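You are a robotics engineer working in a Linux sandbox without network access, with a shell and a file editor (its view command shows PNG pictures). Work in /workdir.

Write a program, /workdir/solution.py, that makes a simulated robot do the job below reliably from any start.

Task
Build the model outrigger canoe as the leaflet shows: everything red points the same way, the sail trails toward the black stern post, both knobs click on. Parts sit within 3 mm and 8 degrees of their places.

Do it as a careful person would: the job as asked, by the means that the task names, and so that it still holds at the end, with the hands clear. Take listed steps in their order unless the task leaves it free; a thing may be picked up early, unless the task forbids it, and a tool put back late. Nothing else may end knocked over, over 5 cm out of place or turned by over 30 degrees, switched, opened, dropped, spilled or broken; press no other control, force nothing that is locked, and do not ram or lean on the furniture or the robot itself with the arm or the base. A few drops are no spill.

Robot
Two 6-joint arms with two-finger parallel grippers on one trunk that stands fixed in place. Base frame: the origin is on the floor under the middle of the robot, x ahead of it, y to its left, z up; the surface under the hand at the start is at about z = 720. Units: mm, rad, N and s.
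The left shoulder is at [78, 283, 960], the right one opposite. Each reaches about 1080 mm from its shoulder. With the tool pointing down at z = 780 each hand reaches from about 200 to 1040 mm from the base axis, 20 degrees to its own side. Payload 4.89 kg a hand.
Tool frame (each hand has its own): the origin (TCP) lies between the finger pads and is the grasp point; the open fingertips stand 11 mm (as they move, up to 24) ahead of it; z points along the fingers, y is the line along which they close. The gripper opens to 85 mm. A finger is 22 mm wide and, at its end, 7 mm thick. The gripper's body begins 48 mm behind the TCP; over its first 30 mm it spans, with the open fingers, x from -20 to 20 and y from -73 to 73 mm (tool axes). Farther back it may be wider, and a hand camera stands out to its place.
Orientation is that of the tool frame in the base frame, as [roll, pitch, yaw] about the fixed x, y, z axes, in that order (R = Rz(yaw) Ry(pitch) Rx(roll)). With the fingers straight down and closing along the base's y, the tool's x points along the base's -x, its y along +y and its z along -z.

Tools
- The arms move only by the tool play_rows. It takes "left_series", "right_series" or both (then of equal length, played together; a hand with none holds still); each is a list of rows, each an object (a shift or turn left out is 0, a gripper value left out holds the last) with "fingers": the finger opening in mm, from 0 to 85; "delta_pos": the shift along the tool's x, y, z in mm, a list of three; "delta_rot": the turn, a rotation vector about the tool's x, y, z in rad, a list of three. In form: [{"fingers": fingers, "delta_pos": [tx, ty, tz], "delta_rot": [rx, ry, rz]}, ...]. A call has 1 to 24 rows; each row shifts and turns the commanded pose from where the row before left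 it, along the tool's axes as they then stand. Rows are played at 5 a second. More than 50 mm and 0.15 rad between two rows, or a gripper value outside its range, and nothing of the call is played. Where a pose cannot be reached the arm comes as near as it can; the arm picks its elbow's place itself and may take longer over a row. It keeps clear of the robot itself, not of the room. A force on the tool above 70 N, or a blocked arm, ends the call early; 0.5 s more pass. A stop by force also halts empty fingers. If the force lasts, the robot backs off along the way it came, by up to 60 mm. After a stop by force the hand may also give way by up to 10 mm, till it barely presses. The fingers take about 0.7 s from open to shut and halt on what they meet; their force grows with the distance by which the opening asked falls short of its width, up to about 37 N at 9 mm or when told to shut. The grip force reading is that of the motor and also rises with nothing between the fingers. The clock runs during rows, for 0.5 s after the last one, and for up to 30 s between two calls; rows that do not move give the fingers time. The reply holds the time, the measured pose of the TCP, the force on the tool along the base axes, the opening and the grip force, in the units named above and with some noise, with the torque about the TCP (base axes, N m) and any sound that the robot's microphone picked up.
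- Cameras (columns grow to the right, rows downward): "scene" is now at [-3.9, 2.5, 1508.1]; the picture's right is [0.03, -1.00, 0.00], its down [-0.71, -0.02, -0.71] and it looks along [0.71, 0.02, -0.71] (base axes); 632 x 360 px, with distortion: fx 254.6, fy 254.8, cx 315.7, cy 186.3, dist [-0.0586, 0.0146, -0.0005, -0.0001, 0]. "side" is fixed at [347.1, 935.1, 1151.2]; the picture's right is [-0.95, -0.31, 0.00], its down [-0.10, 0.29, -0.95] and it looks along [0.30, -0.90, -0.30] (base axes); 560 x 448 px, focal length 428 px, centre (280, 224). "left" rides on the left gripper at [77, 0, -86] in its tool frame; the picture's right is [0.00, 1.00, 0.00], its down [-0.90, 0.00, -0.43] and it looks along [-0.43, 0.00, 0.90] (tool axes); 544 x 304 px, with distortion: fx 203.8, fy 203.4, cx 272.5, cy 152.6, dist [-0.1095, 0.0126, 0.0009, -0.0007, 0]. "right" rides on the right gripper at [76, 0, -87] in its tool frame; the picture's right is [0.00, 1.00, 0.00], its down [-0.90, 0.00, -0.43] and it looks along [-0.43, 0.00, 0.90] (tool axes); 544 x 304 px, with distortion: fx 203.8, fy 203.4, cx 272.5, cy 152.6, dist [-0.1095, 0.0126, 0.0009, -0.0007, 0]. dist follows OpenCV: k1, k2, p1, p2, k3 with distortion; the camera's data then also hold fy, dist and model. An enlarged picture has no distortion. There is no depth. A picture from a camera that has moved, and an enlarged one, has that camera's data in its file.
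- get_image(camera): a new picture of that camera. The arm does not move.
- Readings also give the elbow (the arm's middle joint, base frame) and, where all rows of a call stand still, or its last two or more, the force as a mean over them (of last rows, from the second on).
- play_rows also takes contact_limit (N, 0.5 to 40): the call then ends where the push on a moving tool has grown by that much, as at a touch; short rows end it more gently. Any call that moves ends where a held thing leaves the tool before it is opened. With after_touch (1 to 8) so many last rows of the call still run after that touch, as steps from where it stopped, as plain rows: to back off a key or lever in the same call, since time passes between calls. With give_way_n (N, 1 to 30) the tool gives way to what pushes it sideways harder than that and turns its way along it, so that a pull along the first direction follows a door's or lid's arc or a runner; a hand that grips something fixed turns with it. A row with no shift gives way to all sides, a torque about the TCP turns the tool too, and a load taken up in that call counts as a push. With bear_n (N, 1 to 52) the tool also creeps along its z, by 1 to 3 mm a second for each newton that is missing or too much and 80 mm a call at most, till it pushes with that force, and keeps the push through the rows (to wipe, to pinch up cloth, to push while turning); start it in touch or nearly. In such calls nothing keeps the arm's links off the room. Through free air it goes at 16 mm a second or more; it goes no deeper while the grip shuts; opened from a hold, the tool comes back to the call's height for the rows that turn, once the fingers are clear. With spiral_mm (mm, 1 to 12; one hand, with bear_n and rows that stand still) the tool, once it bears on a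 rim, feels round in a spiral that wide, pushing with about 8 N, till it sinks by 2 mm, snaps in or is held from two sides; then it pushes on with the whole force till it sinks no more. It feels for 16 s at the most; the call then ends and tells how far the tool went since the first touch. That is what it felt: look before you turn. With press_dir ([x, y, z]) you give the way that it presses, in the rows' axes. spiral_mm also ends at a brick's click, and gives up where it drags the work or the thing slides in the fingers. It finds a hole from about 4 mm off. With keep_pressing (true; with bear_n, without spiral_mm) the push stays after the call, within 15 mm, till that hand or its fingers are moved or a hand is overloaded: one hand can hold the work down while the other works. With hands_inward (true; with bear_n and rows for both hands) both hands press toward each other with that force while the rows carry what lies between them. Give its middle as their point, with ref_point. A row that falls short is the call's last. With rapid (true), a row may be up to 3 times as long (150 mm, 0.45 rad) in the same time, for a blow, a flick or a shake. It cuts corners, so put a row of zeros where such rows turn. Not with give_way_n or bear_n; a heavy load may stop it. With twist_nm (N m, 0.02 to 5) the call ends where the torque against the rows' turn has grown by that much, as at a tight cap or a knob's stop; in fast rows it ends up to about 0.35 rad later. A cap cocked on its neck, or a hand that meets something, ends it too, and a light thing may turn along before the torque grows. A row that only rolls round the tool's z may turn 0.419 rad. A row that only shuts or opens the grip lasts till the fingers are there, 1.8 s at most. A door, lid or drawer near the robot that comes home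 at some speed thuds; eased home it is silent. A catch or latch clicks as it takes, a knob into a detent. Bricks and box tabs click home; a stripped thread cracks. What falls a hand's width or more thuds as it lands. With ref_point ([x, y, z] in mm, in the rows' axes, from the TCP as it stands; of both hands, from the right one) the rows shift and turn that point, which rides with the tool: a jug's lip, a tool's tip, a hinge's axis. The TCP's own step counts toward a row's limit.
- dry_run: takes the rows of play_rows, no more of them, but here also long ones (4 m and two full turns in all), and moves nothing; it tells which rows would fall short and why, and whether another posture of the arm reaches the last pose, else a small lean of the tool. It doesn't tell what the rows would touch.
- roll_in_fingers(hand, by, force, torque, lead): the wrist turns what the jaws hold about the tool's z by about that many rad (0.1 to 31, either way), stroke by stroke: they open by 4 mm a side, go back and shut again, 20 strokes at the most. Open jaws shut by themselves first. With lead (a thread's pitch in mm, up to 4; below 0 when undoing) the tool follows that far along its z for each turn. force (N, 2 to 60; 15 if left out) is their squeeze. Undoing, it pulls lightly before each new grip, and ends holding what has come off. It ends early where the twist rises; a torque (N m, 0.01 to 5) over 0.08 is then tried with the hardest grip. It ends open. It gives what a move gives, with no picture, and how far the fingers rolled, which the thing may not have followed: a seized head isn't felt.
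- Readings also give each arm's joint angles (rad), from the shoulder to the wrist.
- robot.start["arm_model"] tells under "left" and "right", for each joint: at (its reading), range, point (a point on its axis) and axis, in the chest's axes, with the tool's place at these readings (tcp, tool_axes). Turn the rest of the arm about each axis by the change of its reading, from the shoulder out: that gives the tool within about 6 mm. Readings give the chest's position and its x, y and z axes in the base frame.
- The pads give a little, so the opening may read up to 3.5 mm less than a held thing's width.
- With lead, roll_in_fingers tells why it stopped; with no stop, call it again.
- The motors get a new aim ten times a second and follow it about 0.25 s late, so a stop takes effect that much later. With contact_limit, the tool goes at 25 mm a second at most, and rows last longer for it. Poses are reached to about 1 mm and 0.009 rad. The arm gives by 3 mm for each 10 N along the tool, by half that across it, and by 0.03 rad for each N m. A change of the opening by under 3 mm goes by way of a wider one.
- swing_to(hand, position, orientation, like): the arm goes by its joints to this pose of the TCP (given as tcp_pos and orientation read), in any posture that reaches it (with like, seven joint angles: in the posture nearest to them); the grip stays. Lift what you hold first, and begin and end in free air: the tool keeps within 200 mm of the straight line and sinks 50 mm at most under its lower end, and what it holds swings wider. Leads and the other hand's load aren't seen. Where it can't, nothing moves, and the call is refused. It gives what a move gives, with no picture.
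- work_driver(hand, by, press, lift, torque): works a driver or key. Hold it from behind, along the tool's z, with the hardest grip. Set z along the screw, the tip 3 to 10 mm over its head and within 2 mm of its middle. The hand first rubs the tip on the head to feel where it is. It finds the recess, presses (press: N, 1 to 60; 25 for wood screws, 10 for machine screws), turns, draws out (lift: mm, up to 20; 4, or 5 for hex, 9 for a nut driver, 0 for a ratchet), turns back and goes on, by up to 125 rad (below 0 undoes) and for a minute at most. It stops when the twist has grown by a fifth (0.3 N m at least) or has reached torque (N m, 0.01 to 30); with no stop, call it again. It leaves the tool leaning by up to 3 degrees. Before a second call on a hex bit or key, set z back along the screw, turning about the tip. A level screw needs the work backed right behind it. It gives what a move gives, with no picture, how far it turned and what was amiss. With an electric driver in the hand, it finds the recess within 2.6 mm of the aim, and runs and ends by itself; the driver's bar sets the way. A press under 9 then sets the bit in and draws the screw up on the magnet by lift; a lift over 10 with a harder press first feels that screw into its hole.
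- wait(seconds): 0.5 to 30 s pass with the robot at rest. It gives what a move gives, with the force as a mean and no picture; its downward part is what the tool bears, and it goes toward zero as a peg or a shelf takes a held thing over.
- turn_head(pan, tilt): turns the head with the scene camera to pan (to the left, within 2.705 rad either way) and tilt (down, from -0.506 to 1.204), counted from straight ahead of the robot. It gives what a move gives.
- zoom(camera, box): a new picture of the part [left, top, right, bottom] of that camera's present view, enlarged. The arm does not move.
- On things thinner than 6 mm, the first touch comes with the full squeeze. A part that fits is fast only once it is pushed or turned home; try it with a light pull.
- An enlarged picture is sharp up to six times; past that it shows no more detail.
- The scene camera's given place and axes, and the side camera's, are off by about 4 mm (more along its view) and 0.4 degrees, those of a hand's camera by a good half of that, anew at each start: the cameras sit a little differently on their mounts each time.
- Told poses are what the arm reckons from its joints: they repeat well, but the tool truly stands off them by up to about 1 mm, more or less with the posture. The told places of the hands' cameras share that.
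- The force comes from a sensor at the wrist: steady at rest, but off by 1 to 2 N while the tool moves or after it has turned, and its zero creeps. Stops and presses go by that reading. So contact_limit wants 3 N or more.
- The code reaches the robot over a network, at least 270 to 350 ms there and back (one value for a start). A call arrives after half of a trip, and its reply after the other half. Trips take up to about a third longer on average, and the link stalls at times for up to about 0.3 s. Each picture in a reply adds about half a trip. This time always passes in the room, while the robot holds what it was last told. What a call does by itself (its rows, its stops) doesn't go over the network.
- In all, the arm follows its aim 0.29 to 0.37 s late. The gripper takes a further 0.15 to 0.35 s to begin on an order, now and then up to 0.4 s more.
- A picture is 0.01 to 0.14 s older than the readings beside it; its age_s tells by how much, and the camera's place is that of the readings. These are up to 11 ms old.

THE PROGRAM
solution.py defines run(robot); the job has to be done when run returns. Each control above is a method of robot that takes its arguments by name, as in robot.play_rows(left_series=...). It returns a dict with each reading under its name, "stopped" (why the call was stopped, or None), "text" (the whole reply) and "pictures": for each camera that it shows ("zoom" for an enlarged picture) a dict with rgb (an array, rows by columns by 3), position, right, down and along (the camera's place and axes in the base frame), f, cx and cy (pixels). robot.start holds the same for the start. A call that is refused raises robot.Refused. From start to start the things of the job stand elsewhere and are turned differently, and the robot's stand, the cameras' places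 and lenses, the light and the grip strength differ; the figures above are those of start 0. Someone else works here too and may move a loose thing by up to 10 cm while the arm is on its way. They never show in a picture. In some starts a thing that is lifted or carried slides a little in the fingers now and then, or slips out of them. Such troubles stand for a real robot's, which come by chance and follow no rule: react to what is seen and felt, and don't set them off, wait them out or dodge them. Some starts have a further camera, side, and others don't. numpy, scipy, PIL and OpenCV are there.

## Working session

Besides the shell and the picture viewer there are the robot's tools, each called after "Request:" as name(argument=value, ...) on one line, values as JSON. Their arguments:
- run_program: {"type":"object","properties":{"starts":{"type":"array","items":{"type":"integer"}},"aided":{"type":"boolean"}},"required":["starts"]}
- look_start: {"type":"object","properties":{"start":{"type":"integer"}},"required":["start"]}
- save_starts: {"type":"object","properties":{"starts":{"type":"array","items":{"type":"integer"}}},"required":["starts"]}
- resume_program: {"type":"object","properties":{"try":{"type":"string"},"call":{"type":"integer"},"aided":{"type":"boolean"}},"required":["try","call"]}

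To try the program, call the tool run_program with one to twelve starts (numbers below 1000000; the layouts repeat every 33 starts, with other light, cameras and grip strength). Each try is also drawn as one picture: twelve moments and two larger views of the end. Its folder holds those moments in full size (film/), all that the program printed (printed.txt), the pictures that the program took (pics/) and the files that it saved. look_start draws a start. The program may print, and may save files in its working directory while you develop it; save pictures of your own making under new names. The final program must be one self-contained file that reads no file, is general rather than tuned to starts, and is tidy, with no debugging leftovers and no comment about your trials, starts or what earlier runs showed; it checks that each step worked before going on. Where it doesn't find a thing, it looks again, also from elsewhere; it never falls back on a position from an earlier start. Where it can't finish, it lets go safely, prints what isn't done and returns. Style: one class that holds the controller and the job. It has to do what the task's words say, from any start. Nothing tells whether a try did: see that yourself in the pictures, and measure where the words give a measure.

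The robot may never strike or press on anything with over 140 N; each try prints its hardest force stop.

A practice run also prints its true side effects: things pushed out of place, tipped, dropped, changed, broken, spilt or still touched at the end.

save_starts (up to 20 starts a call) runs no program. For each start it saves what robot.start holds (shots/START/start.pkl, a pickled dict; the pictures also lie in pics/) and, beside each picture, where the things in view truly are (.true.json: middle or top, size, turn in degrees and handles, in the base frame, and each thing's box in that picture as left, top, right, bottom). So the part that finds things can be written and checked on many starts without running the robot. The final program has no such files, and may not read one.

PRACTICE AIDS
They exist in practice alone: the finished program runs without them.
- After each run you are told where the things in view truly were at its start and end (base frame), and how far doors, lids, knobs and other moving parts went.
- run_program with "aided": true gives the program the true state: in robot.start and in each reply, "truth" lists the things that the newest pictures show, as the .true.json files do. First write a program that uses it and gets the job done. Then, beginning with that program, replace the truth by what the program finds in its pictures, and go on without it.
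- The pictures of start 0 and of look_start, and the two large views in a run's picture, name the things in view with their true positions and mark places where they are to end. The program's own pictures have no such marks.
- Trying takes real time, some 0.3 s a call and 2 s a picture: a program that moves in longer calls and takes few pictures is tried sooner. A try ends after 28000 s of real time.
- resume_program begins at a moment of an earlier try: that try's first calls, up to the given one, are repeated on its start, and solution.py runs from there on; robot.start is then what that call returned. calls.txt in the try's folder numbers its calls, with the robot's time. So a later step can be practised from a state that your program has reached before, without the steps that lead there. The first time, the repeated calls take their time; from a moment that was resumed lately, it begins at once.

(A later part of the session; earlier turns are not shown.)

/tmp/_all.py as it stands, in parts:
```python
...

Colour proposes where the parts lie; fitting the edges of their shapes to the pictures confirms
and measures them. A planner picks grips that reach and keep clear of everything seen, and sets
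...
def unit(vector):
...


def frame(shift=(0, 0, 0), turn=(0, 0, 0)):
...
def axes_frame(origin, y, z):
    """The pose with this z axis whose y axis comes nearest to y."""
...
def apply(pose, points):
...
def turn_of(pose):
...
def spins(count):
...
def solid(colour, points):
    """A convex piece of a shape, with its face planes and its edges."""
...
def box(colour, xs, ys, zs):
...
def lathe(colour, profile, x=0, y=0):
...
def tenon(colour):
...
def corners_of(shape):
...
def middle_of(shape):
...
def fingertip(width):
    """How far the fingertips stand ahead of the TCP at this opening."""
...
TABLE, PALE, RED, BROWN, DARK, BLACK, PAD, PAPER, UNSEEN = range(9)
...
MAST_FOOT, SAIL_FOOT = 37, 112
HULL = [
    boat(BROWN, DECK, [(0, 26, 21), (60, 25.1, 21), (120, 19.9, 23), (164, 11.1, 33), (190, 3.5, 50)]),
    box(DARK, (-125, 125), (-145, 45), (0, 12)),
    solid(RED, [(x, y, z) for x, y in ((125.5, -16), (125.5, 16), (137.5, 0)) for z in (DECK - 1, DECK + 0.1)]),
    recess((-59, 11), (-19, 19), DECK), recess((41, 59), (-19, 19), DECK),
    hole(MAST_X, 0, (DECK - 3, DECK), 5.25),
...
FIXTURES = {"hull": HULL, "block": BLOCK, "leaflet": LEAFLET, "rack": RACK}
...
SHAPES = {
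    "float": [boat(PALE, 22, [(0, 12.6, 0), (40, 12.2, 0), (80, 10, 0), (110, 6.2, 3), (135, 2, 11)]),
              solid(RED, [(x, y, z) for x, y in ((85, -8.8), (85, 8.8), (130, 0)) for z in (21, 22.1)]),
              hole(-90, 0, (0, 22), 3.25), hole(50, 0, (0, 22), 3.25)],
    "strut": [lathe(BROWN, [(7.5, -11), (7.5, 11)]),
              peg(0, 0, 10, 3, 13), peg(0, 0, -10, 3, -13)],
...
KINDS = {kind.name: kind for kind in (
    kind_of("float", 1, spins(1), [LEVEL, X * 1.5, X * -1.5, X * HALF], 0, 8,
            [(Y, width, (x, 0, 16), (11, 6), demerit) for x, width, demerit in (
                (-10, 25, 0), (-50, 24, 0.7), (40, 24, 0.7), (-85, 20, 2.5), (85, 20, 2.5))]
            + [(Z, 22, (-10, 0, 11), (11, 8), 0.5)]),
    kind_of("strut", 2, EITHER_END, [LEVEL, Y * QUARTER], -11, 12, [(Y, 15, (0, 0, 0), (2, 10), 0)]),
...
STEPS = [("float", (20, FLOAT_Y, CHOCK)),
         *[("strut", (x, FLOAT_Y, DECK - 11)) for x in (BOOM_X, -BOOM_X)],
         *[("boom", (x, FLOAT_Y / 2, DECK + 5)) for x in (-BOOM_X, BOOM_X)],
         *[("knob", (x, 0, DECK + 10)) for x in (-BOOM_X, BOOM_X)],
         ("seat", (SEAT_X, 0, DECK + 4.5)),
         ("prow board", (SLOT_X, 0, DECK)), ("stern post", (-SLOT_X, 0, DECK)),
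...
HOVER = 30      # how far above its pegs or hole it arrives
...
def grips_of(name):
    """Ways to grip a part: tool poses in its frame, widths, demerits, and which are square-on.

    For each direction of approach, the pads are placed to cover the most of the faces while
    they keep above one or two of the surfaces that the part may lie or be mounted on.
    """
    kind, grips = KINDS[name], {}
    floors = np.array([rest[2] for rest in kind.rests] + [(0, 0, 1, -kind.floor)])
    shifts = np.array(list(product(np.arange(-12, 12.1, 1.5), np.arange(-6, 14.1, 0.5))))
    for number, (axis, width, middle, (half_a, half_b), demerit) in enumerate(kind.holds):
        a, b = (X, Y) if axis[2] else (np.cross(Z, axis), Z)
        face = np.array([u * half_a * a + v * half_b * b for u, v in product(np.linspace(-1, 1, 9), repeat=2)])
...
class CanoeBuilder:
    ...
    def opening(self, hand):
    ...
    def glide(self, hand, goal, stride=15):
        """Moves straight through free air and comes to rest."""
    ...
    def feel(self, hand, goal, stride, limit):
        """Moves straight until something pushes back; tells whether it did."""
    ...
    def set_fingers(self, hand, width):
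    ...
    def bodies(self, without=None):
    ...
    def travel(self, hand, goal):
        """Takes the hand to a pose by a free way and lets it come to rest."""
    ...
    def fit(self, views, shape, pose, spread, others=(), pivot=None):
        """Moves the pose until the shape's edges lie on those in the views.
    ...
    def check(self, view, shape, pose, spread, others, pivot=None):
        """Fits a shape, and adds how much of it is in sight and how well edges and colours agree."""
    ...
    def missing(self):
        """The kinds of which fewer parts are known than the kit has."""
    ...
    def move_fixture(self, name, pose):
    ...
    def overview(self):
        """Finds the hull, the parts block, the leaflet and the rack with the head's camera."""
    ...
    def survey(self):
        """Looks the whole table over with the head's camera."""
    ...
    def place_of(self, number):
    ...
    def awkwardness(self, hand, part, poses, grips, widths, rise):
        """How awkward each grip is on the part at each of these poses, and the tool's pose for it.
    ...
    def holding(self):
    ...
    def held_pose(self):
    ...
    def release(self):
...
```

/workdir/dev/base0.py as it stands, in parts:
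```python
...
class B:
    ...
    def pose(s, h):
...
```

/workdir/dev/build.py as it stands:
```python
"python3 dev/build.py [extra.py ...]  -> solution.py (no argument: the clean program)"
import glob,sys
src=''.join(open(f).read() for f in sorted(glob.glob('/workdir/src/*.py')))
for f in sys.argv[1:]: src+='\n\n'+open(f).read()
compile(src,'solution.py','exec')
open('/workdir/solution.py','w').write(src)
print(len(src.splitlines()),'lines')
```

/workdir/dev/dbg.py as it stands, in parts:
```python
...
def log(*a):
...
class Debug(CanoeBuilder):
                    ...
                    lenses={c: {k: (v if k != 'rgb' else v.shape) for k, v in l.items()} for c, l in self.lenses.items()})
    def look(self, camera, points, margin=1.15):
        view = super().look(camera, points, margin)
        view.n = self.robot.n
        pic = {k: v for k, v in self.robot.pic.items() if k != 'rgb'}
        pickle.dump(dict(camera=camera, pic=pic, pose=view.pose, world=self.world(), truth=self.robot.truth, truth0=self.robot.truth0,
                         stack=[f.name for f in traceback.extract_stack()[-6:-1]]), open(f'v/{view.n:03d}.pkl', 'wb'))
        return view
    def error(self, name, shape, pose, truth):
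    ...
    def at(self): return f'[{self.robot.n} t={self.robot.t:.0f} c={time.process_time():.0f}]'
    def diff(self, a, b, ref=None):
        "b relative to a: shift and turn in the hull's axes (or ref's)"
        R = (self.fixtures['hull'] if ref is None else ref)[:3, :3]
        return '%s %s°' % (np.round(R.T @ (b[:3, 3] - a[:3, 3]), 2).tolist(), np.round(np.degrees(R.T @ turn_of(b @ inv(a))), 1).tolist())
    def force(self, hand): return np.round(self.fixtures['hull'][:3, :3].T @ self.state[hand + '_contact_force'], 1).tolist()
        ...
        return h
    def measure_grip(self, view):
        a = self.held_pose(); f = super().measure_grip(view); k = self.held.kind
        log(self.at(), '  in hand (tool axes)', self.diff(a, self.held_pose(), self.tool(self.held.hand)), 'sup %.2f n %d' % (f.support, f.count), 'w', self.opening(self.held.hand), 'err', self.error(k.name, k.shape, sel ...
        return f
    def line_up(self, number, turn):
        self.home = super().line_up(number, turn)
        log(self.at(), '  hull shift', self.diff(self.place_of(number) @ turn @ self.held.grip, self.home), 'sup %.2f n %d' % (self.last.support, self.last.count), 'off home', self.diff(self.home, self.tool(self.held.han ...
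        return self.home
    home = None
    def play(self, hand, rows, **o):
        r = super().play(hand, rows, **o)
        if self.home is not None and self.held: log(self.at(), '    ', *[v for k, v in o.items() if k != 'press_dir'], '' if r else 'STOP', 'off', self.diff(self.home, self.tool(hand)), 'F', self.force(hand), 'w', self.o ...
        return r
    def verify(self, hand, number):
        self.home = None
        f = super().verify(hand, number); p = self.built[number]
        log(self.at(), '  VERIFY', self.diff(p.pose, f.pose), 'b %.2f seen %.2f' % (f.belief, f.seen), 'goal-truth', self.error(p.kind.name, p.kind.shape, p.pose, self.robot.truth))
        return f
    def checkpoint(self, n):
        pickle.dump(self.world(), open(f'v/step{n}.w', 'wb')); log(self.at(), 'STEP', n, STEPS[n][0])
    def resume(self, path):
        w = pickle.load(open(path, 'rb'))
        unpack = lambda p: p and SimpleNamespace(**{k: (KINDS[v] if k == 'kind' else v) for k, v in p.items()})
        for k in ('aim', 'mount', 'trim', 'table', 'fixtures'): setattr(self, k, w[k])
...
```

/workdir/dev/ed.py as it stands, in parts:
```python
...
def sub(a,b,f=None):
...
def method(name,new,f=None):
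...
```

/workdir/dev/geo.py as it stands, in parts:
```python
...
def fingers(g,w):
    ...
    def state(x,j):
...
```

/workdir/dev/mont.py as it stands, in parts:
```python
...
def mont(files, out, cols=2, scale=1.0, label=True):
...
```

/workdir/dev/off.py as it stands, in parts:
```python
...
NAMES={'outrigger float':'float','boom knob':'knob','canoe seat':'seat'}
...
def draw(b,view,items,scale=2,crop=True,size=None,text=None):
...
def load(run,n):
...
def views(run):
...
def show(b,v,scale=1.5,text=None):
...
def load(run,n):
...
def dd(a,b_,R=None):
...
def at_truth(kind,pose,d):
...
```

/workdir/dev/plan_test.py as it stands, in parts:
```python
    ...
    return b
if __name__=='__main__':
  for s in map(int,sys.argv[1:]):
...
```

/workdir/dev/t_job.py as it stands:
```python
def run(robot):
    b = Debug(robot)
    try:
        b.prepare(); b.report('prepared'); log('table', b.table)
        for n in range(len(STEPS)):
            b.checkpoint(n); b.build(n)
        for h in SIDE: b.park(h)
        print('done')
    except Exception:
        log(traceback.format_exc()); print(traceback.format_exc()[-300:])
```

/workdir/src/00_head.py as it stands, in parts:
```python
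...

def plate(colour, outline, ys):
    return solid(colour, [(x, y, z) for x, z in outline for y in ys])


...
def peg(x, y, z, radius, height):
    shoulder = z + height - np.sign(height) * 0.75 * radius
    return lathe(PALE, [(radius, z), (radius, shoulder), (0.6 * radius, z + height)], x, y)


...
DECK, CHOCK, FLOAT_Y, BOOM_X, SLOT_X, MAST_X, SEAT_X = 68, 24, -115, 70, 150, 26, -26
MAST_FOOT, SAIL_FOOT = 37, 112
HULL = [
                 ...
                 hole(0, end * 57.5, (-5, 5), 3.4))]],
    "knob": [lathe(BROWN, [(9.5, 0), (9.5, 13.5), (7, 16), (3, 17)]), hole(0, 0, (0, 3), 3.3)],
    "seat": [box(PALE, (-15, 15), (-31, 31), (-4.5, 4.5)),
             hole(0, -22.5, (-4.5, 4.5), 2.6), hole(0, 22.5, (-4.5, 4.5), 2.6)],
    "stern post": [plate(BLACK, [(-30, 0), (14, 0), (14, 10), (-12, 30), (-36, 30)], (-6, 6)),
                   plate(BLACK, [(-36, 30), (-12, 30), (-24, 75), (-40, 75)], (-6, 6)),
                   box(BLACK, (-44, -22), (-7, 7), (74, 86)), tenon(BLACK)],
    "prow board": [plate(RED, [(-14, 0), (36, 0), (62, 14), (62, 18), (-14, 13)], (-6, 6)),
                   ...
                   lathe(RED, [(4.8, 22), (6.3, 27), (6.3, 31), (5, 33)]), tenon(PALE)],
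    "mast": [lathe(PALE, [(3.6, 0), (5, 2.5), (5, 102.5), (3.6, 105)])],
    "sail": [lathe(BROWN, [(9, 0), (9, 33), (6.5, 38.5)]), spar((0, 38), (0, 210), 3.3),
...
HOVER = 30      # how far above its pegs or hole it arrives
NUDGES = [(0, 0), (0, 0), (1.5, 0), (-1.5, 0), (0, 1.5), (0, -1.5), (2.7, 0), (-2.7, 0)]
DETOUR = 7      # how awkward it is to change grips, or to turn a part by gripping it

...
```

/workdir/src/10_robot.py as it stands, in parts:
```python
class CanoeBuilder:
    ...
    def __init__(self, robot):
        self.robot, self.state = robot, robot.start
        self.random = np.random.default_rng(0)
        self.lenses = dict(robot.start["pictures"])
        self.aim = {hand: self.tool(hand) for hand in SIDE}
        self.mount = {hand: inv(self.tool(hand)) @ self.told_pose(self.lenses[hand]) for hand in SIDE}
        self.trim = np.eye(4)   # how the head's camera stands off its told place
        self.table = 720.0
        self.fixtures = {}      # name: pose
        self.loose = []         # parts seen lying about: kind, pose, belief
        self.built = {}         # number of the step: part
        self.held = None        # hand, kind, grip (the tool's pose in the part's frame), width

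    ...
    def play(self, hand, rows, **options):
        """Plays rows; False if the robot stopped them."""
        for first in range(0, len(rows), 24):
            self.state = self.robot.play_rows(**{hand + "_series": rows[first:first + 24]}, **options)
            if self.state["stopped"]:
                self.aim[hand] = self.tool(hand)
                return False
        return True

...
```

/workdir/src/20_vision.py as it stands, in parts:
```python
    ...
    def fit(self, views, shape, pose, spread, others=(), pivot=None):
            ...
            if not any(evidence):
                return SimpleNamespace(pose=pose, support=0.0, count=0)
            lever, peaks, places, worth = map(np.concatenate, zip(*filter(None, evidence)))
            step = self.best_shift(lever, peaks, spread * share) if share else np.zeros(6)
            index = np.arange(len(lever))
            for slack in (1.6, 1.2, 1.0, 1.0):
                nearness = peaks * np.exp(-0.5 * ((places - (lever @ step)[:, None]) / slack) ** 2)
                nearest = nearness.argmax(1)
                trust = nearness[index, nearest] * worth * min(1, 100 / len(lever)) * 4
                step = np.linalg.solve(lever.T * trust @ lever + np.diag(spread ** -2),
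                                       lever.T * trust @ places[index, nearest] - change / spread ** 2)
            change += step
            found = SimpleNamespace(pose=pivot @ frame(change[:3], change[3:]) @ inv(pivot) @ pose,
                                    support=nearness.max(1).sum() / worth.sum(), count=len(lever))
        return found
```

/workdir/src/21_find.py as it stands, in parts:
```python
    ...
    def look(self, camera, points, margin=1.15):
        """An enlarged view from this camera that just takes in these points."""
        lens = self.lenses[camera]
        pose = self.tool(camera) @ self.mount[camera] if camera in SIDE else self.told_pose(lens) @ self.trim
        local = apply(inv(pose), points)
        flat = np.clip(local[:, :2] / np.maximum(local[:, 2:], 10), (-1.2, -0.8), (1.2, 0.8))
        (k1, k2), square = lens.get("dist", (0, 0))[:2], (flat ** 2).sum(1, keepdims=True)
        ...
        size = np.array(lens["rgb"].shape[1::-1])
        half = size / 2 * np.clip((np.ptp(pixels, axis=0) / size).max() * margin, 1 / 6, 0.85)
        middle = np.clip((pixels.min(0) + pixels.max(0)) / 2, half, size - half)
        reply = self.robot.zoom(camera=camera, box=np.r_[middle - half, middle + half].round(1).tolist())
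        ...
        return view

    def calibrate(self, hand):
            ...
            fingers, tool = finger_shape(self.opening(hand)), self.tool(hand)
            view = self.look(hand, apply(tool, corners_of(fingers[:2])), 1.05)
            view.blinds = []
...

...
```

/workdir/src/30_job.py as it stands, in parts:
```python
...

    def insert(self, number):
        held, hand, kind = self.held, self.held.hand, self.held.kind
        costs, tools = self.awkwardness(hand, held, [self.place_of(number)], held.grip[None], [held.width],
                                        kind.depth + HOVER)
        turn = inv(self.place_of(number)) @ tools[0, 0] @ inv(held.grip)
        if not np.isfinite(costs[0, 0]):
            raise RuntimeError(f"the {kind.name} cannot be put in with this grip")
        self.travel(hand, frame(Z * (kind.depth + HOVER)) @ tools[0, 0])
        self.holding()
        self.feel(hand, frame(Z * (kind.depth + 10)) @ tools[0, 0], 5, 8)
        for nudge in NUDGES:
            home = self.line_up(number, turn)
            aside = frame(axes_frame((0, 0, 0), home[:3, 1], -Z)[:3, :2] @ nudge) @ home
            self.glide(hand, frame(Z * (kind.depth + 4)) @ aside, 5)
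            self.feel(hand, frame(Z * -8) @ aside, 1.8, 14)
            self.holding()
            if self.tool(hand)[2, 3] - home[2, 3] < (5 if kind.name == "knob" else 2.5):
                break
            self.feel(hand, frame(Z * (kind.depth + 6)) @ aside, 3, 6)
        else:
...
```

```bash
cd /workdir && cat > /tmp/e.py <<'E'
exec(open('/workdir/dev/ed.py').read())
sub('''    shoulder = z + height - np.sign(height) * 0.75 * radius
    return lathe(PALE, [(radius, z), (radius, shoulder), (0.6 * radius, z + height)], x, y)
''','''    shoulder = z + height - np.sign(height) * 0.6 * radius
    return lathe(PALE, [(radius, z), (radius, shoulder), (0.68 * radius, z + height)], x, y)
''')
sub('''[(9.5, 0), (9.5, 13.5), (7, 16), (3, 17)]''','''[(9.5, 0), (9.5, 14.5), (8, 15.8), (2, 17)]''')
sub('''    "stern post": [plate(BLACK, [(-30, 0), (14, 0), (14, 10), (-12, 30), (-36, 30)], (-6, 6)),
                   plate(BLACK, [(-36, 30), (-12, 30), (-24, 75), (-40, 75)], (-6, 6)),
                   box(BLACK, (-44, -22), (-7, 7), (74, 86)), tenon(BLACK)],''','''    "stern post": [plate(BLACK, [(-30, 0), (12.5, 0), (14, 10), (-12, 30), (-36, 30)], (-5.3, 5.3)),
                   plate(BLACK, [(-36, 30), (-12, 30), (-26, 75), (-40, 75)], (-4.8, 4.8)),
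                   rounded_box(BLACK, (-33, 0, 80), (11, 7, 6), 3), tenon(PALE)],''')
sub('''def plate(colour''','''def rounded_box(colour, middle, halves, radius):
    corner = np.array(halves) - radius + radius * unit(np.array(list(product((0.0, 1.0), repeat=3))))
    return solid(colour, np.concatenate([middle + corner * signs for signs in product((1, -1), repeat=3)]))


def plate(colour''')
sub('''[(3.6, 0), (5, 2.5), (5, 102.5), (3.6, 105)]''','''[(3.8, 0), (5.1, 2.3), (5.1, 102.7), (3.8, 105)]''')
sub('''MAST_FOOT, SAIL_FOOT = 37, 112''','''MAST_FOOT, SAIL_FOOT = 43, 117''')
sub('''NUDGES = [(0, 0), (0, 0), (1.5, 0), (-1.5, 0), (0, 1.5), (0, -1.5), (2.7, 0), (-2.7, 0)]
''','')
sub('''* worth * min(1, 100 / len(lever)) * 4''','''* worth * min(1, 15 / len(lever)) / (0.07 + (0.22 * scale) ** 2)''')
sub('''    def look(self, camera, points, margin=1.15):
        """An enlarged view from this camera that just takes in these points."""''','''    def look(self, camera, points, margin=1.15, detail=2.8):
        """An enlarged view from this camera that takes in these points, at up to detail pixels a mm."""''')
sub('''        half = size / 2 * np.clip((np.ptp(pixels, axis=0) / size).max() * margin, 1 / 6, 0.85)
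''','''        share = max(*np.ptp(pixels, axis=0) / size * margin, lens["f"] / norm(local.mean(0)) / detail)
        half = size / 2 * np.clip(share, 1 / 6, 0.85)
''')
sub('''corners_of(fingers[:2])), 1.05)''','''corners_of(fingers[:2])), 1.05, 6)''')
sub('''            if self.state["stopped"]:
''','''            self.heard += str(self.state.get("heard", ""))
            if self.state["stopped"]:
''')
sub('''        self.table = 720.0
''','''        self.table = 720.0
        self.heard = ""
''')
method('measure_grip','''
    def measure_grip(self, view):
        """Finds how the part sits between the fingers; it takes clear signs to believe in a slide."""
        held, tool = self.held, self.tool(self.held.hand)
        pivot = tool @ frame(Z * (fingertip(held.width) - 5))
        stayed, slid = (self.fit([view], held.kind.shape, self.held_pose(), spread, self.bodies(), pivot)
                        for spread in ((1, 0.3, 0.5, 0.006, 0.012, 0.01), (3, 0.5, 3, 0.02, 0.12, 0.06)))
        found = slid if slid.support > stayed.support + 0.12 else stayed
        if found.support > 0.25:
            held.grip = inv(found.pose) @ tool
        return found
''')
method('line_up','''
    def view_joint(self, hand, number, pose):
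        """A view of a step's place and of its part, which is at this pose."""
        corners, place = corners_of(SHAPES[STEPS[number][0]]), self.place_of(number)
        near = self.tool(hand)[:3, 3]
        points = near + np.clip(np.r_[apply(pose, corners), apply(place, corners)] - near, -95, 95)
        return self.look(hand, np.r_[points, apply(place, [45 * spin[:3, 0] for spin in spins(8)])], 1.2)

    def measure_place(self, view, number):
        """Where this view shows a step's place to be."""
        hull = self.fixtures["hull"]
        canoe = HULL + [solid(piece.colour, apply(inv(hull) @ part.pose, piece.points))
                        for step, part in self.built.items() if step != number for piece in part.kind.shape]
        part = (SHAPES[STEPS[number][0]], self.held_pose() if self.held else self.place_of(number))
        for play in (1, 6):
            found = self.fit([view], canoe, hull, (play, play, 0.5, 1e-4, 1e-4, 0.004 * play), [part],
                             frame(self.place_of(number)[:3, 3]))
            self.last = found
            if found.support > 0.45:
                self.move_fixture("hull", axes_frame((*found.pose[:2, 3], self.table), found.pose[:3, 1], Z))
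                return found.pose @ frame(STEPS[number][1])
        raise RuntimeError("the canoe is not where it was")

    @staticmethod
    def is_home(view, pose, place):
        """Whether a part is at its place, allowing for how poorly a view tells distance."""
        miss, ray = (pose - place)[:3, 3], unit((place - view.pose)[:3, 3])
        return norm(np.cross(miss, ray)) < 1.9 and abs(miss @ ray) < 5 and norm(turn_of(inv(place) @ pose)) < 0.1

    @staticmethod
    def next_try(home, misses):
        """The sideways shift from home that is likeliest to go in, given where it did not."""
        offsets = np.array(list(product(np.arange(-4.5, 4.6, 0.3), np.arange(-3, 3.1, 0.3))))
        chance = np.exp(-norm(offsets / (0.8, 0.5), axis=1))
        shifts = offsets @ axes_frame((0, 0, 0), home[:3, 1], -Z)[:3, :2].T
        for miss in misses:
            chance[norm((home[:3, 3] + shifts - miss)[:, :2], axis=1) < 1] *= 0.05
        return shifts[((cdist(shifts, shifts) < 0.85) @ chance).argmax()]

    def peck(self, number, turn):
        """Lowers the held part, lifting and shifting it a little each time that it meets a rim."""
        held, hand, kind, misses = self.held, self.held.hand, self.held.kind, []
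        while len(misses) < 14:
            self.holding()
            view = self.view_joint(hand, number, self.held_pose())
            place = self.measure_place(view, number) @ turn
            self.measure_grip(view)
            self.trace_peck(place)
            rise = (self.held_pose() - place)[2, 3]
            if misses:
                if any(self.is_home(view, self.held_pose(), frame(Z * proud) @ place)
                       for proud in (0, 3 * (kind.name == "knob"))):
                    return
                if kind.name not in ("float", "boom", "seat") and abs(rise - kind.depth) < 6:
                    ray = (self.held_pose() - view.pose)[:3, 3]
                    on_rim = frame(0.7 * ray / ray[2] * (kind.depth - 0.7 - rise)) @ self.held_pose()
                    held.grip = inv(on_rim) @ self.tool(hand)
                if self.feel(hand, frame(Z * (4 + max(kind.depth - rise, 0))) @ self.aim[hand], 3, 7):
                    raise RuntimeError(f"the {kind.name} is jammed")
            home = place @ held.grip
            home = frame(self.next_try(home, misses)) @ home
            self.glide(hand, frame(Z * (kind.depth + 3.5)) @ home, 5)
            if not self.feel(hand, frame(Z * -11) @ home, 2, 12):
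                self.glide(hand, frame(Z * (self.tool(hand) - home)[2, 3]) @ home)
            misses.append(self.tool(hand)[:3, 3])
        raise RuntimeError(f"the {kind.name} does not go home")

    def click_on(self, hand, number):
        """Presses on a knob with shut fingers until it snaps."""
        top = apply(self.place_of(number), Z * 17)
        tool = axes_frame(top + Z * fingertip(0), self.aim[hand][:3, 1], -Z)
        self.set_fingers(hand, 0)
        self.glide(hand, frame(Z * 8) @ tool)
        for force in (25, 40):
            if "snap" not in self.heard:
                self.feel(hand, frame(Z * -0.7 * force) @ tool, 2, force)
        self.glide(hand, frame(Z * 30) @ tool)
        self.set_fingers(hand, 30)
''')
method('insert','''
    def insert(self, number):
        held, hand, kind = self.held, self.held.hand, self.held.kind
        costs, tools = self.awkwardness(hand, held, [self.place_of(number)], held.grip[None], [held.width],
                                        kind.depth + HOVER)
        turn = inv(self.place_of(number)) @ tools[0, 0] @ inv(held.grip)
        if not np.isfinite(costs[0, 0]):
            raise RuntimeError(f"the {kind.name} cannot be put in with this grip")
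        self.travel(hand, frame(Z * (kind.depth + HOVER)) @ tools[0, 0])
        self.holding()
        self.feel(hand, frame(Z * (kind.depth + 10)) @ tools[0, 0], 5, 8)
        held.grip, self.heard = turn @ held.grip, ""
        self.peck(number, np.eye(4))
        self.built[number] = SimpleNamespace(kind=kind, pose=self.place_of(number))
        self.release()
        if kind.name == "knob" and "snap" not in self.heard:
            self.click_on(hand, number)
        self.verify(hand, number)
''')
sub("def peck(self, number, turn):","def peck(self, number):")
sub("self.peck(number, np.eye(4))","self.peck(number)")
sub("place = self.measure_place(view, number) @ turn","place = self.measure_place(view, number)")
method('verify','''
    def verify(self, hand, number):
        part = self.built[number]
        view = self.view_joint(hand, number, part.pose)
        place = self.measure_place(view, number)
        found = self.check(view, part.kind.shape, place, (1, 1, 1, 0.02, 0.02, 0.03), self.bodies(part), place)
        found.home, found.place = self.is_home(view, found.pose, place), place
        part.pose = found.pose
        return found
''')
E
python3 /tmp/e.py
python3 - <<'E'
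import re
s=open('/workdir/dev/dbg.py').read()
a=s.index("    def measure_grip"); b=s.index("    def checkpoint")
s=s[:a]+'''    def measure_grip(self, view):
        a = self.held_pose(); f = super().measure_grip(view); k = self.held.kind
        log(self.at(), ' hand', self.diff(a, self.held_pose(), self.tool(self.held.hand)), 's%.2f' % f.support, 'w', self.opening(self.held.hand), 'err', self.error(k.name, k.shape, self.held_pose(), self.robot.truth), self.note)
        self.note = ''
        return f
    note = ''
    def measure_place(self, view, number):
        a = self.place_of(number); p = super().measure_place(view, number)
        self.note = '| hull %s s%.2f' % (self.diff(a, p).split(' ')[0], self.last.support)
        return p
    def trace_peck(self, place): log('      off', self.diff(place, self.held_pose()), 'F', self.force(self.held.hand))
    def verify(self, hand, number):
        f = super().verify(hand, number); p = self.built[number]
        log(self.at(), '  VERIFY', f.home, self.diff(f.place, f.pose), 'b %.2f seen %.2f' % (f.belief, f.seen), 'goal-truth', self.error(p.kind.name, p.kind.shape, self.place_of(number), self.robot.truth), self.note)
        return f
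'''+s[b:]
s=s.replace("""return '%s %s°' % (np.round(R.T @ (b[:3, 3] - a[:3, 3]), 2).tolist(), np.round(np.degrees(R.T @ turn_of(b @ inv(a))), 1).tolist())""","""return ('%s %s°' % ((np.round(R.T @ (b[:3, 3] - a[:3, 3]), 1) + 0).tolist(), (np.round(np.degrees(R.T @ turn_of(b @ inv(a))), 1) + 0).tolist())).replace(', ', ',')""")
s=s.replace("def look(self, camera, points, margin=1.15):\n        view = super().look(camera, points, margin)","def look(self, camera, *a):\n        view = super().look(camera, *a)")
s=re.sub(r"            if any\(w in r.get\('text'.*\n","",s)
open('/workdir/dev/dbg.py','w').write(s)
E
python3 dev/build.py dev/dbg.py dev/t_job.py
cat > /tmp/a.py <<'E'
exec(open('/workdir/dev/off.py').read())
for run in ('011_start6','011_start1'):
    last=-1
    for n in views(run):
        d=pickle.load(open(f'/workdir/runs/{run}/v/{n:03d}.pkl','rb'))
        if d['stack'][-1]=='line_up' and len(d['world']['built'])!=last:
            b,v,d=load(run,n); last=len(b.built); t=time.time(); a=b.place_of(last); p=b.measure_place(v,last); h=b.held_pose(); f=b.measure_grip(v); k=b.held.kind
            print(n,k.name,'hull',dd(a,p),'%.2f'%b.last.support,'hand',dd(h,b.held_pose(),a),'%.2f'%f.support,'err',dd(at_truth(k,b.held_pose(),d),b.held_pose(),a).split('] ')[0],'%.1fs'%(time.time()-t))
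H=np.eye(4); H[:3,:3]=np.diag([-1,1,-1]); m=[]
for i in range(14): m.append(b.next_try(H,m))
print(np.array(m)[:,:2].T)
E
python3 /tmp/a.py
```

```text
1618 lines
47 float hull [-0.4, -0.2, 0.0] [-0.0, 0.0, -0.1]° 0.71 hand [-0.0, 0.1, -0.1] [-0.0, 0.4, -0.0]° 0.89 err [0.2, 0.3, 0.3 0.2s
63 strut hull [-0.3, 0.1, -0.3] [0.0, -0.0, 0.0]° 0.68 hand [0.4, 0.0, -0.2] [-0.0, -0.4, -0.0]° 0.45 err [1.0, -0.1, 0.0 0.3s
108 strut hull [-0.2, 0.2, -0.1] [-0.0, -0.0, 0.1]° 0.62 hand [-0.9, -0.0, -0.1] [-0.1, -0.0, 0.0]° 0.56 err [-1.0, 0.5, -0.2 0.2s
136 boom hull [-0.1, 0.4, -0.0] [-0.0, -0.0, 0.1]° 0.75 hand [-0.0, -0.0, 0.3] [-0.2, -0.0, -0.0]° 0.83 err [0.0, 0.0, 0.2 0.2s
154 boom hull [-0.1, 0.5, -0.5] [-0.0, -0.0, -0.0]° 0.74 hand [-0.1, -0.1, 0.3] [0.0, -0.0, -0.1]° 0.84 err [0.3, -0.1, -0.2 0.2s
170 knob hull [-0.1, 0.9, 0.1] [-0.0, -0.0, 0.1]° 0.72 hand [0.0, -0.2, -0.6] [0.1, 0.0, -0.0]° 0.61 err [-0.2, -0.6, 2.1 0.2s
190 knob hull [-0.7, 0.2, -0.2] [0.0, -0.0, -0.0]° 0.71 hand [-0.0, -0.3, -0.7] [0.2, -0.0, 0.0]° 0.62 err [0.4, -1.3, 1.0 0.2s
210 seat hull [-0.2, 0.3, -0.2] [-0.0, -0.0, 0.0]° 0.72 hand [-1.0, -0.1, -0.2] [-0.0, -0.2, 0.0]° 0.85 err [-0.6, 0.3, -0.5 0.3s
237 prow board hull [-0.7, 0.7, -0.5] [0.0, 0.0, -0.1]° 0.77 hand [0.3, 0.1, 0.2] [0.0, 0.3, -0.2]° 0.61 err [0.2, -0.2, -0.3 0.3s
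254 stern post hull [0.2, 0.7, -0.1] [-0.0, 0.0, 0.1]° 0.72 hand [0.1, 2.0, 0.7] [0.3, -0.1, -0.1]° 0.78 err [-0.2, -0.2, 0.7 0.2s
270 mast hull [-0.5, 0.6, -0.1] [0.0, -0.0, 0.1]° 0.77 hand [0.1, 0.8, -0.0] [0.4, -0.1, -0.0]° 0.73 err [-0.5, -1.0, 1.4 0.2s
59 float hull [0.9, 0.0, 0.0] [0.0, 0.0, -0.1]° 0.67 hand [0.1, -0.1, -0.0] [-0.0, -0.2, -0.1]° 0.95 err [1.1, -0.3, 0.0 0.2s
75 strut hull [0.2, 0.0, -0.3] [0.0, 0.0, -0.3]° 0.69 hand [0.0, 0.2, -0.0] [0.0, 0.0, 0.0]° 0.38 err [-0.2, 0.6, -0.4 0.2s
92 strut hull [-0.1, 0.6, 0.4] [-0.0, -0.0, -0.1]° 0.61 hand [-0.7, -0.0, 0.1] [-0.1, -0.1, -0.0]° 0.45 err [-1.8, 0.2, -2.2 0.4s
119 boom hull [-0.2, 0.3, 0.2] [-0.0, 0.0, -0.1]° 0.70 hand [-0.2, 0.1, 0.7] [0.1, -0.0, 0.0]° 0.71 err [-0.9, 0.0, 0.9 0.2s
135 boom hull [0.8, -0.1, -0.1] [0.0, -0.0, -0.1]° 0.74 hand [-0.1, 0.0, 0.4] [-0.2, -0.0, -0.2]° 0.76 err [-0.1, -0.2, 0.1 0.2s
155 knob hull [0.8, 0.2, -0.3] [-0.0, -0.0, 0.1]° 0.70 hand [-0.0, -0.3, -0.6] [0.1, -0.0, -0.0]° 0.66 err [-0.1, -1.9, 0.9 0.2s
179 knob hull [0.7, 0.7, 0.0] [0.0, 0.0, 0.0]° 0.70 hand [-0.0, -0.2, -0.6] [0.1, -0.0, -0.0]° 0.61 err [0.3, -1.4, 1.2 0.2s
213 seat hull [0.8, -0.1, -0.1] [-0.0, -0.0, -0.2]° 0.68 hand [-0.9, 0.0, -0.2] [0.0, -0.0, -0.1]° 0.83 err [-0.6, 0.6, -0.5 0.3s
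240 prow board hull [0.7, -0.5, -0.2] [0.0, 0.0, -0.1]° 0.60 hand [-0.1, 0.2, -0.3] [0.1, 0.0, 0.1]° 0.70 err [0.0, 0.2, -0.1 0.4s
257 stern post hull [0.6, 0.5, -0.2] [-0.0, 0.0, 0.1]° 0.69 hand [-0.3, -0.2, 0.0] [-0.7, 0.2, -0.3]° 0.78 err [-0.6, 0.9, -0.7 0.2s
301 mast hull [0.1, 0.2, 0.2] [0.0, 0.0, -0.1]° 0.70 hand [0.6, 2.4, 0.5] [0.6, -0.1, 0.0]° 0.69 err [-0.6, -0.3, 1.6 0.2s
[[ 0.  -1.5  1.5  0.   0.  -1.5  1.5 -1.5  1.5 -3.   3.   0.  -3.  -3. ]
 [-0.  -0.  -0.   1.5 -1.5  1.5  1.5 -1.5 -1.5 -0.  -0.  -0.   1.5 -1.5]]
```

```bash
cd /workdir && cat > /tmp/a.py <<'E'
exec(open('/workdir/dev/off.py').read())
ims=[]
for run,ns in (('011_start6',(94,97,123,126)),('011_start1',(78,81,107,110))):
    for n,k in zip(ns,(1,1,2,2)):
        b,v,d=load(run,n); b.built.pop(k,None); held=b.held; b.held=None
        p=b.measure_place(v,k); sh=SHAPES['strut']
        f=b.fit([v],sh,p,(1,1,.01,.001,.001,.001),b.bodies(),p)
        g=b.fit([v],sh,p,(.01,.01,1,.001,.001,.001),b.bodies(),p)
        print(n,'cam',apply(inv(p),v.pose[:3,3]),'xy',dd(p,f.pose)[:18],'%.2f'%f.support,'z',dd(p,g.pose)[:18],'%.2f'%g.support)
        ims.append(draw(b,v,[(sh,p),(SHAPES['float'],p@inv(b.place_of(k))@b.place_of(0))],size=(300,450),text=str(n)))
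mont(ims,'/tmp/m.png',4)
E
python3 /tmp/a.py
```

```text
94 cam [-79.55  -2.18 100.39] xy [-2.2, -0.2, -0.0] 0.41 z [-0.0, -0.0, -2.3] 0.52
97 cam [-80.5   -1.8  137.24] xy [-0.2, 0.2, -0.0]  0.52 z [0.0, 0.0, 0.3] [- 0.35
123 cam [ 44.29   0.   114.81] xy [-1.1, 0.4, 0.0] [ 0.47 z [0.0, 0.0, -0.1] [ 0.29
126 cam [ 36.69  -0.03 152.92] xy [0.1, 0.5, -0.0] [ 0.51 z [0.0, 0.0, -0.1] [ 0.20
78 cam [ 21.42 -74.89 106.79] xy [0.6, 0.0, -0.0] [ 0.29 z [0.0, 0.0, -0.2] [ 0.23
81 cam [ 20.82 -74.2  146.56] xy [0.3, -0.3, -0.0]  0.52 z [0.0, 0.0, -0.6] [ 0.34
107 cam [ 40.72   0.74 115.4 ] xy [-0.4, 0.2, 0.0] [ 0.45 z [-0.0, 0.0, 0.6] [ 0.41
110 cam [ 31.6    0.55 154.12] xy [0.2, 0.3, -0.0] [ 0.48 z [0.0, 0.0, -0.2] [ 0.21
```

View /tmp/m.png

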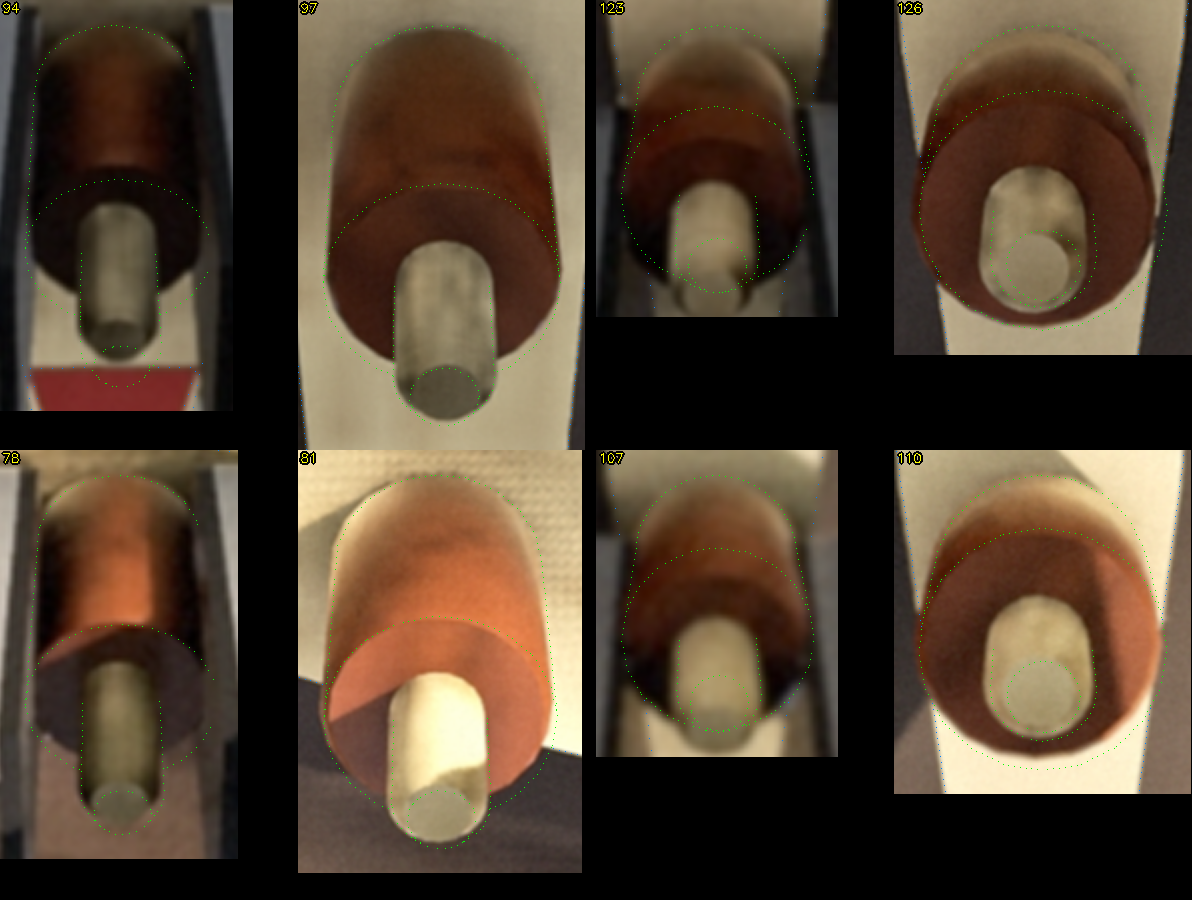

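```bash
cd /workdir && cat > /tmp/a.py <<'E'
exec(open('/workdir/dev/off.py').read())
for run in ('011_start6','011_start1'):
    last=-1
    for n in views(run):
        d=pickle.load(open(f'/workdir/runs/{run}/v/{n:03d}.pkl','rb')); w=d['world']
        if d['stack'][-1]=='line_up' and len(w['built'])!=last:
            last=len(w['built']); h=w['held']; g=h['grip']
            print(n,h['kind'],'tip',apply(g,Z*fingertip(h['width'])),'z',g[:3,2],'x',g[:3,0])
E
python3 /tmp/a.py
```

```text
47 float tip [-9.99  0.    8.58] z [-0.  0. -1.] x [-1.  0.  0.]
63 strut tip [ 0.11  0.   -8.97] z [ 0.  0. -1.] x [-1.  0. -0.]
108 strut tip [-6.7   0.   -7.01] z [ 0.17  0.   -0.99] x [0.99 0.   0.17]
136 boom tip [ 0.    0.16 -3.49] z [ 0.  0. -1.] x [0. 1. 0.]
154 boom tip [ 0.   -0.05 -2.83] z [ 0. -0. -1.] x [ 0.  1. -0.]
170 knob tip [6.72 0.   3.26] z [ 0.17  0.   -0.99] x [-0.99  0.   -0.17]
190 knob tip [-0.26  0.   -0.63] z [ 0.  0. -1.] x [-1.  0. -0.]
210 seat tip [-1.12  0.   -3.76] z [ 0.  0. -1.] x [-1.  0. -0.]
237 prow board tip [20.07  0.    1.81] z [-0.  0. -1.] x [-1.  0.  0.]
254 stern post tip [-33.     2.78  73.19] z [ 0.    0.34 -0.94] x [ 0.   -0.94 -0.34]
270 mast tip [-1.41  0.   80.74] z [-0.18  0.   -0.98] x [ 0.98  0.   -0.18]
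59 float tip [-12.33   0.     7.31] z [-0.17  0.   -0.98] x [ 0.98  0.   -0.17]
75 strut tip [-0.11  0.   -9.21] z [ 0.  0. -1.] x [-1.  0. -0.]
92 strut tip [-5.78  0.   -7.02] z [ 0.18  0.   -0.98] x [0.98 0.   0.18]
119 boom tip [ 0.   -0.1  -2.66] z [ 0.  0. -1.] x [0. 1. 0.]
135 boom tip [ 0.   -1.39 -2.75] z [ 0. -0. -1.] x [ 0.  1. -0.]
155 knob tip [-7.65  0.    3.56] z [-0.18  0.   -0.98] x [ 0.98  0.   -0.18]
179 knob tip [-7.78  0.    4.2 ] z [-0.18  0.   -0.98] x [ 0.98  0.   -0.18]
213 seat tip [ 1.28  0.   -2.32] z [-0.  0. -1.] x [-1.  0.  0.]
240 prow board tip [24.    0.11  4.77] z [ 0.  0. -1.] x [ 0. -1. -0.]
257 stern post tip [-33.     1.43  72.77] z [ 0.    0.18 -0.98] x [ 0.   -0.98 -0.18]
301 mast tip [-1.51  0.   80.79] z [-0.17  0.   -0.98] x [ 0.98  0.   -0.17]
```

```bash
cd /workdir && cat > dev/replay.py <<'E'
"python3 dev/replay.py [-p] RUN ... : overview + survey again on the saved head views; /tmp/m.png"
exec(open('/workdir/dev/off.py').read())
cv2.setNumThreads(1)
import json
def all_truth(run):
    T=[]
    for n in views(run)[:12]:
        d=pickle.load(open(glob.glob(f'/workdir/runs/{run}')[0]+f'/v/{n:03d}.pkl','rb'))
        if d['stack'][-1] in('approach','view_joint','line_up'): break
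        for t in d['truth']+d['truth0']:
            if not any(t['name']==u['name'] and norm(np.subtract(t['centre'],u['centre']))<3 for u in T): T.append(t)
    return [t for t in T if NAMES.get(t['name'],t['name']) in KINDS]
def judge(b,T):
    out=[]; used=set()
    for p in b.loose:
        c=apply(p.pose,middle_of(p.kind.shape)); e=[(norm(c-t['centre']),i) for i,t in enumerate(T) if NAMES.get(t['name'],t['name'])==p.kind.name]
        if e and min(e)[0]<17:
            used.add(min(e)[1]); t=T[min(e)[1]]; yaw=np.degrees(np.arctan2(p.pose[1,0],p.pose[0,0]))
            if p.kind.name=='float' and abs((yaw-t['yaw']+180)%360-180)>20: out.append('FLOAT TURNED')
            if p.belief<.5: out.append('weak %s %.2f'%(p.kind.name,p.belief))
        else: out.append('FALSE %s %.2f %s'%(p.kind.name,p.belief,c.round()))
    out+=['MISSED %s %s t%d'%(t['name'],t['centre'],t['tilt']) for i,t in enumerate(T) if i not in used]
    return '; '.join(out)+' | no '+str([n for n in FIXTURES if n not in b.fixtures])+' missing '+str(b.missing())
def replay(run):
    L=[load(run,n) for n in views(run)[:7]]; b=L[0][0]; V=[l[1] for l in L]; Q=list(V)
    b.look=lambda *a,**k:Q.pop(0); b.park=lambda h:None; lens=b.lenses['scene']
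    b.robot=SimpleNamespace(turn_head=lambda **k:b.state,get_image=lambda **k:{'pictures':{'scene':lens}})
    t=time.time(); b.overview(); t1=time.time(); b.survey()
    print(run,'%.0f+%.0fs'%(t1-t,time.time()-t1),judge(b,all_truth(run)),flush=True)
    return b,V
if __name__=='__main__':
    A=sys.argv[1:]
    if A[0]=='-p':
        import cProfile,pstats; cProfile.run('b,V=replay(A[1])','/tmp/p'); pstats.Stats('/tmp/p').sort_stats('cumtime').print_stats('_all',16)
    else:
        for run in A: b,V=replay(run)
    mont([show(b,v,1) for v in V],'/tmp/m.png',2)
E
python3 dev/replay.py -p 011_start1 | cut -c1-200 | grep -v "^$"; python3 dev/replay.py 008_start0 008_start3 008_start14 011_start6 009_start10
```

```text
011_start1 1+28s FALSE seat 0.77 [ 739. -163.  724.]; FALSE knob 0.89 [ 805. -193.  728.]; FALSE knob 0.32 [858. 354. 751.]; FALSE float 0.75 [ 919. -295.  731.]; MISSED outrigger float [931.0, -310.0
Wed Dec 23 02:14:56 2026    /tmp/p
         7850954 function calls (7850896 primitive calls) in 29.550 seconds
   Ordered by: cumulative time
   List reduced from 479 to 54 due to restriction <'_all'>
   List reduced from 54 to 16 due to restriction <16>
   ncalls  tottime  percall  cumtime  percall filename:lineno(function)
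        1    0.000    0.000   28.211   28.211 /tmp/_all.py:1058(survey)
        6    0.001    0.000   28.211    4.702 /tmp/_all.py:973(observe)
        6    0.017    0.003   26.527    4.421 /tmp/_all.py:923(discover)
       49    0.079    0.002   25.400    0.518 /tmp/_all.py:942(identify)
     3129    5.125    0.002   20.861    0.007 /tmp/_all.py:853(propose)
     4133    3.209    0.001    7.939    0.002 /tmp/_all.py:645(trace)
      243    0.030    0.000    6.021    0.025 /tmp/_all.py:877(check)
     3372    0.234    0.000    5.325    0.002 /tmp/_all.py:844(cover)
      270    0.150    0.001    5.126    0.019 /tmp/_all.py:748(fit)
   116781    2.066    0.000    3.718    0.000 /tmp/_all.py:869(<genexpr>)
      503    0.170    0.000    2.935    0.006 /tmp/_all.py:693(edge_evidence)
    46273    0.519    0.000    2.572    0.000 /tmp/_all.py:636(rays)
    39011    0.307    0.000    2.296    0.000 /tmp/_all.py:641(on_level)
      503    0.121    0.000    2.174    0.004 /tmp/_all.py:666(outline)
      233    1.289    0.006    1.858    0.008 /tmp/_all.py:729(best_shift)
    82332    0.356    0.000    1.510    0.000 /tmp/_all.py:35(frame)
008_start0 1+17s FALSE seat 0.58 [1136.  368.  735.]; FLOAT TURNED; weak float 0.46; MISSED boom knob [865.0, -88.0, 728.0] t0 | no [] missing ['knob']
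008_start3 1+12s MISSED boom knob [914.0, -129.0, 728.0] t0 | no [] missing ['knob']
008_start14 1+12s FLOAT TURNED; weak float 0.47; weak strut 0.48 | no [] missing []
011_start6 1+10s MISSED canoe seat [868.0, -83.0, 724.0] t0 | no [] missing ['seat']
009_start10 1+23s weak mast 0.46; weak boom 0.48; FALSE seat 0.42 [ 608. -246.  735.] | no ['rack'] missing []
```

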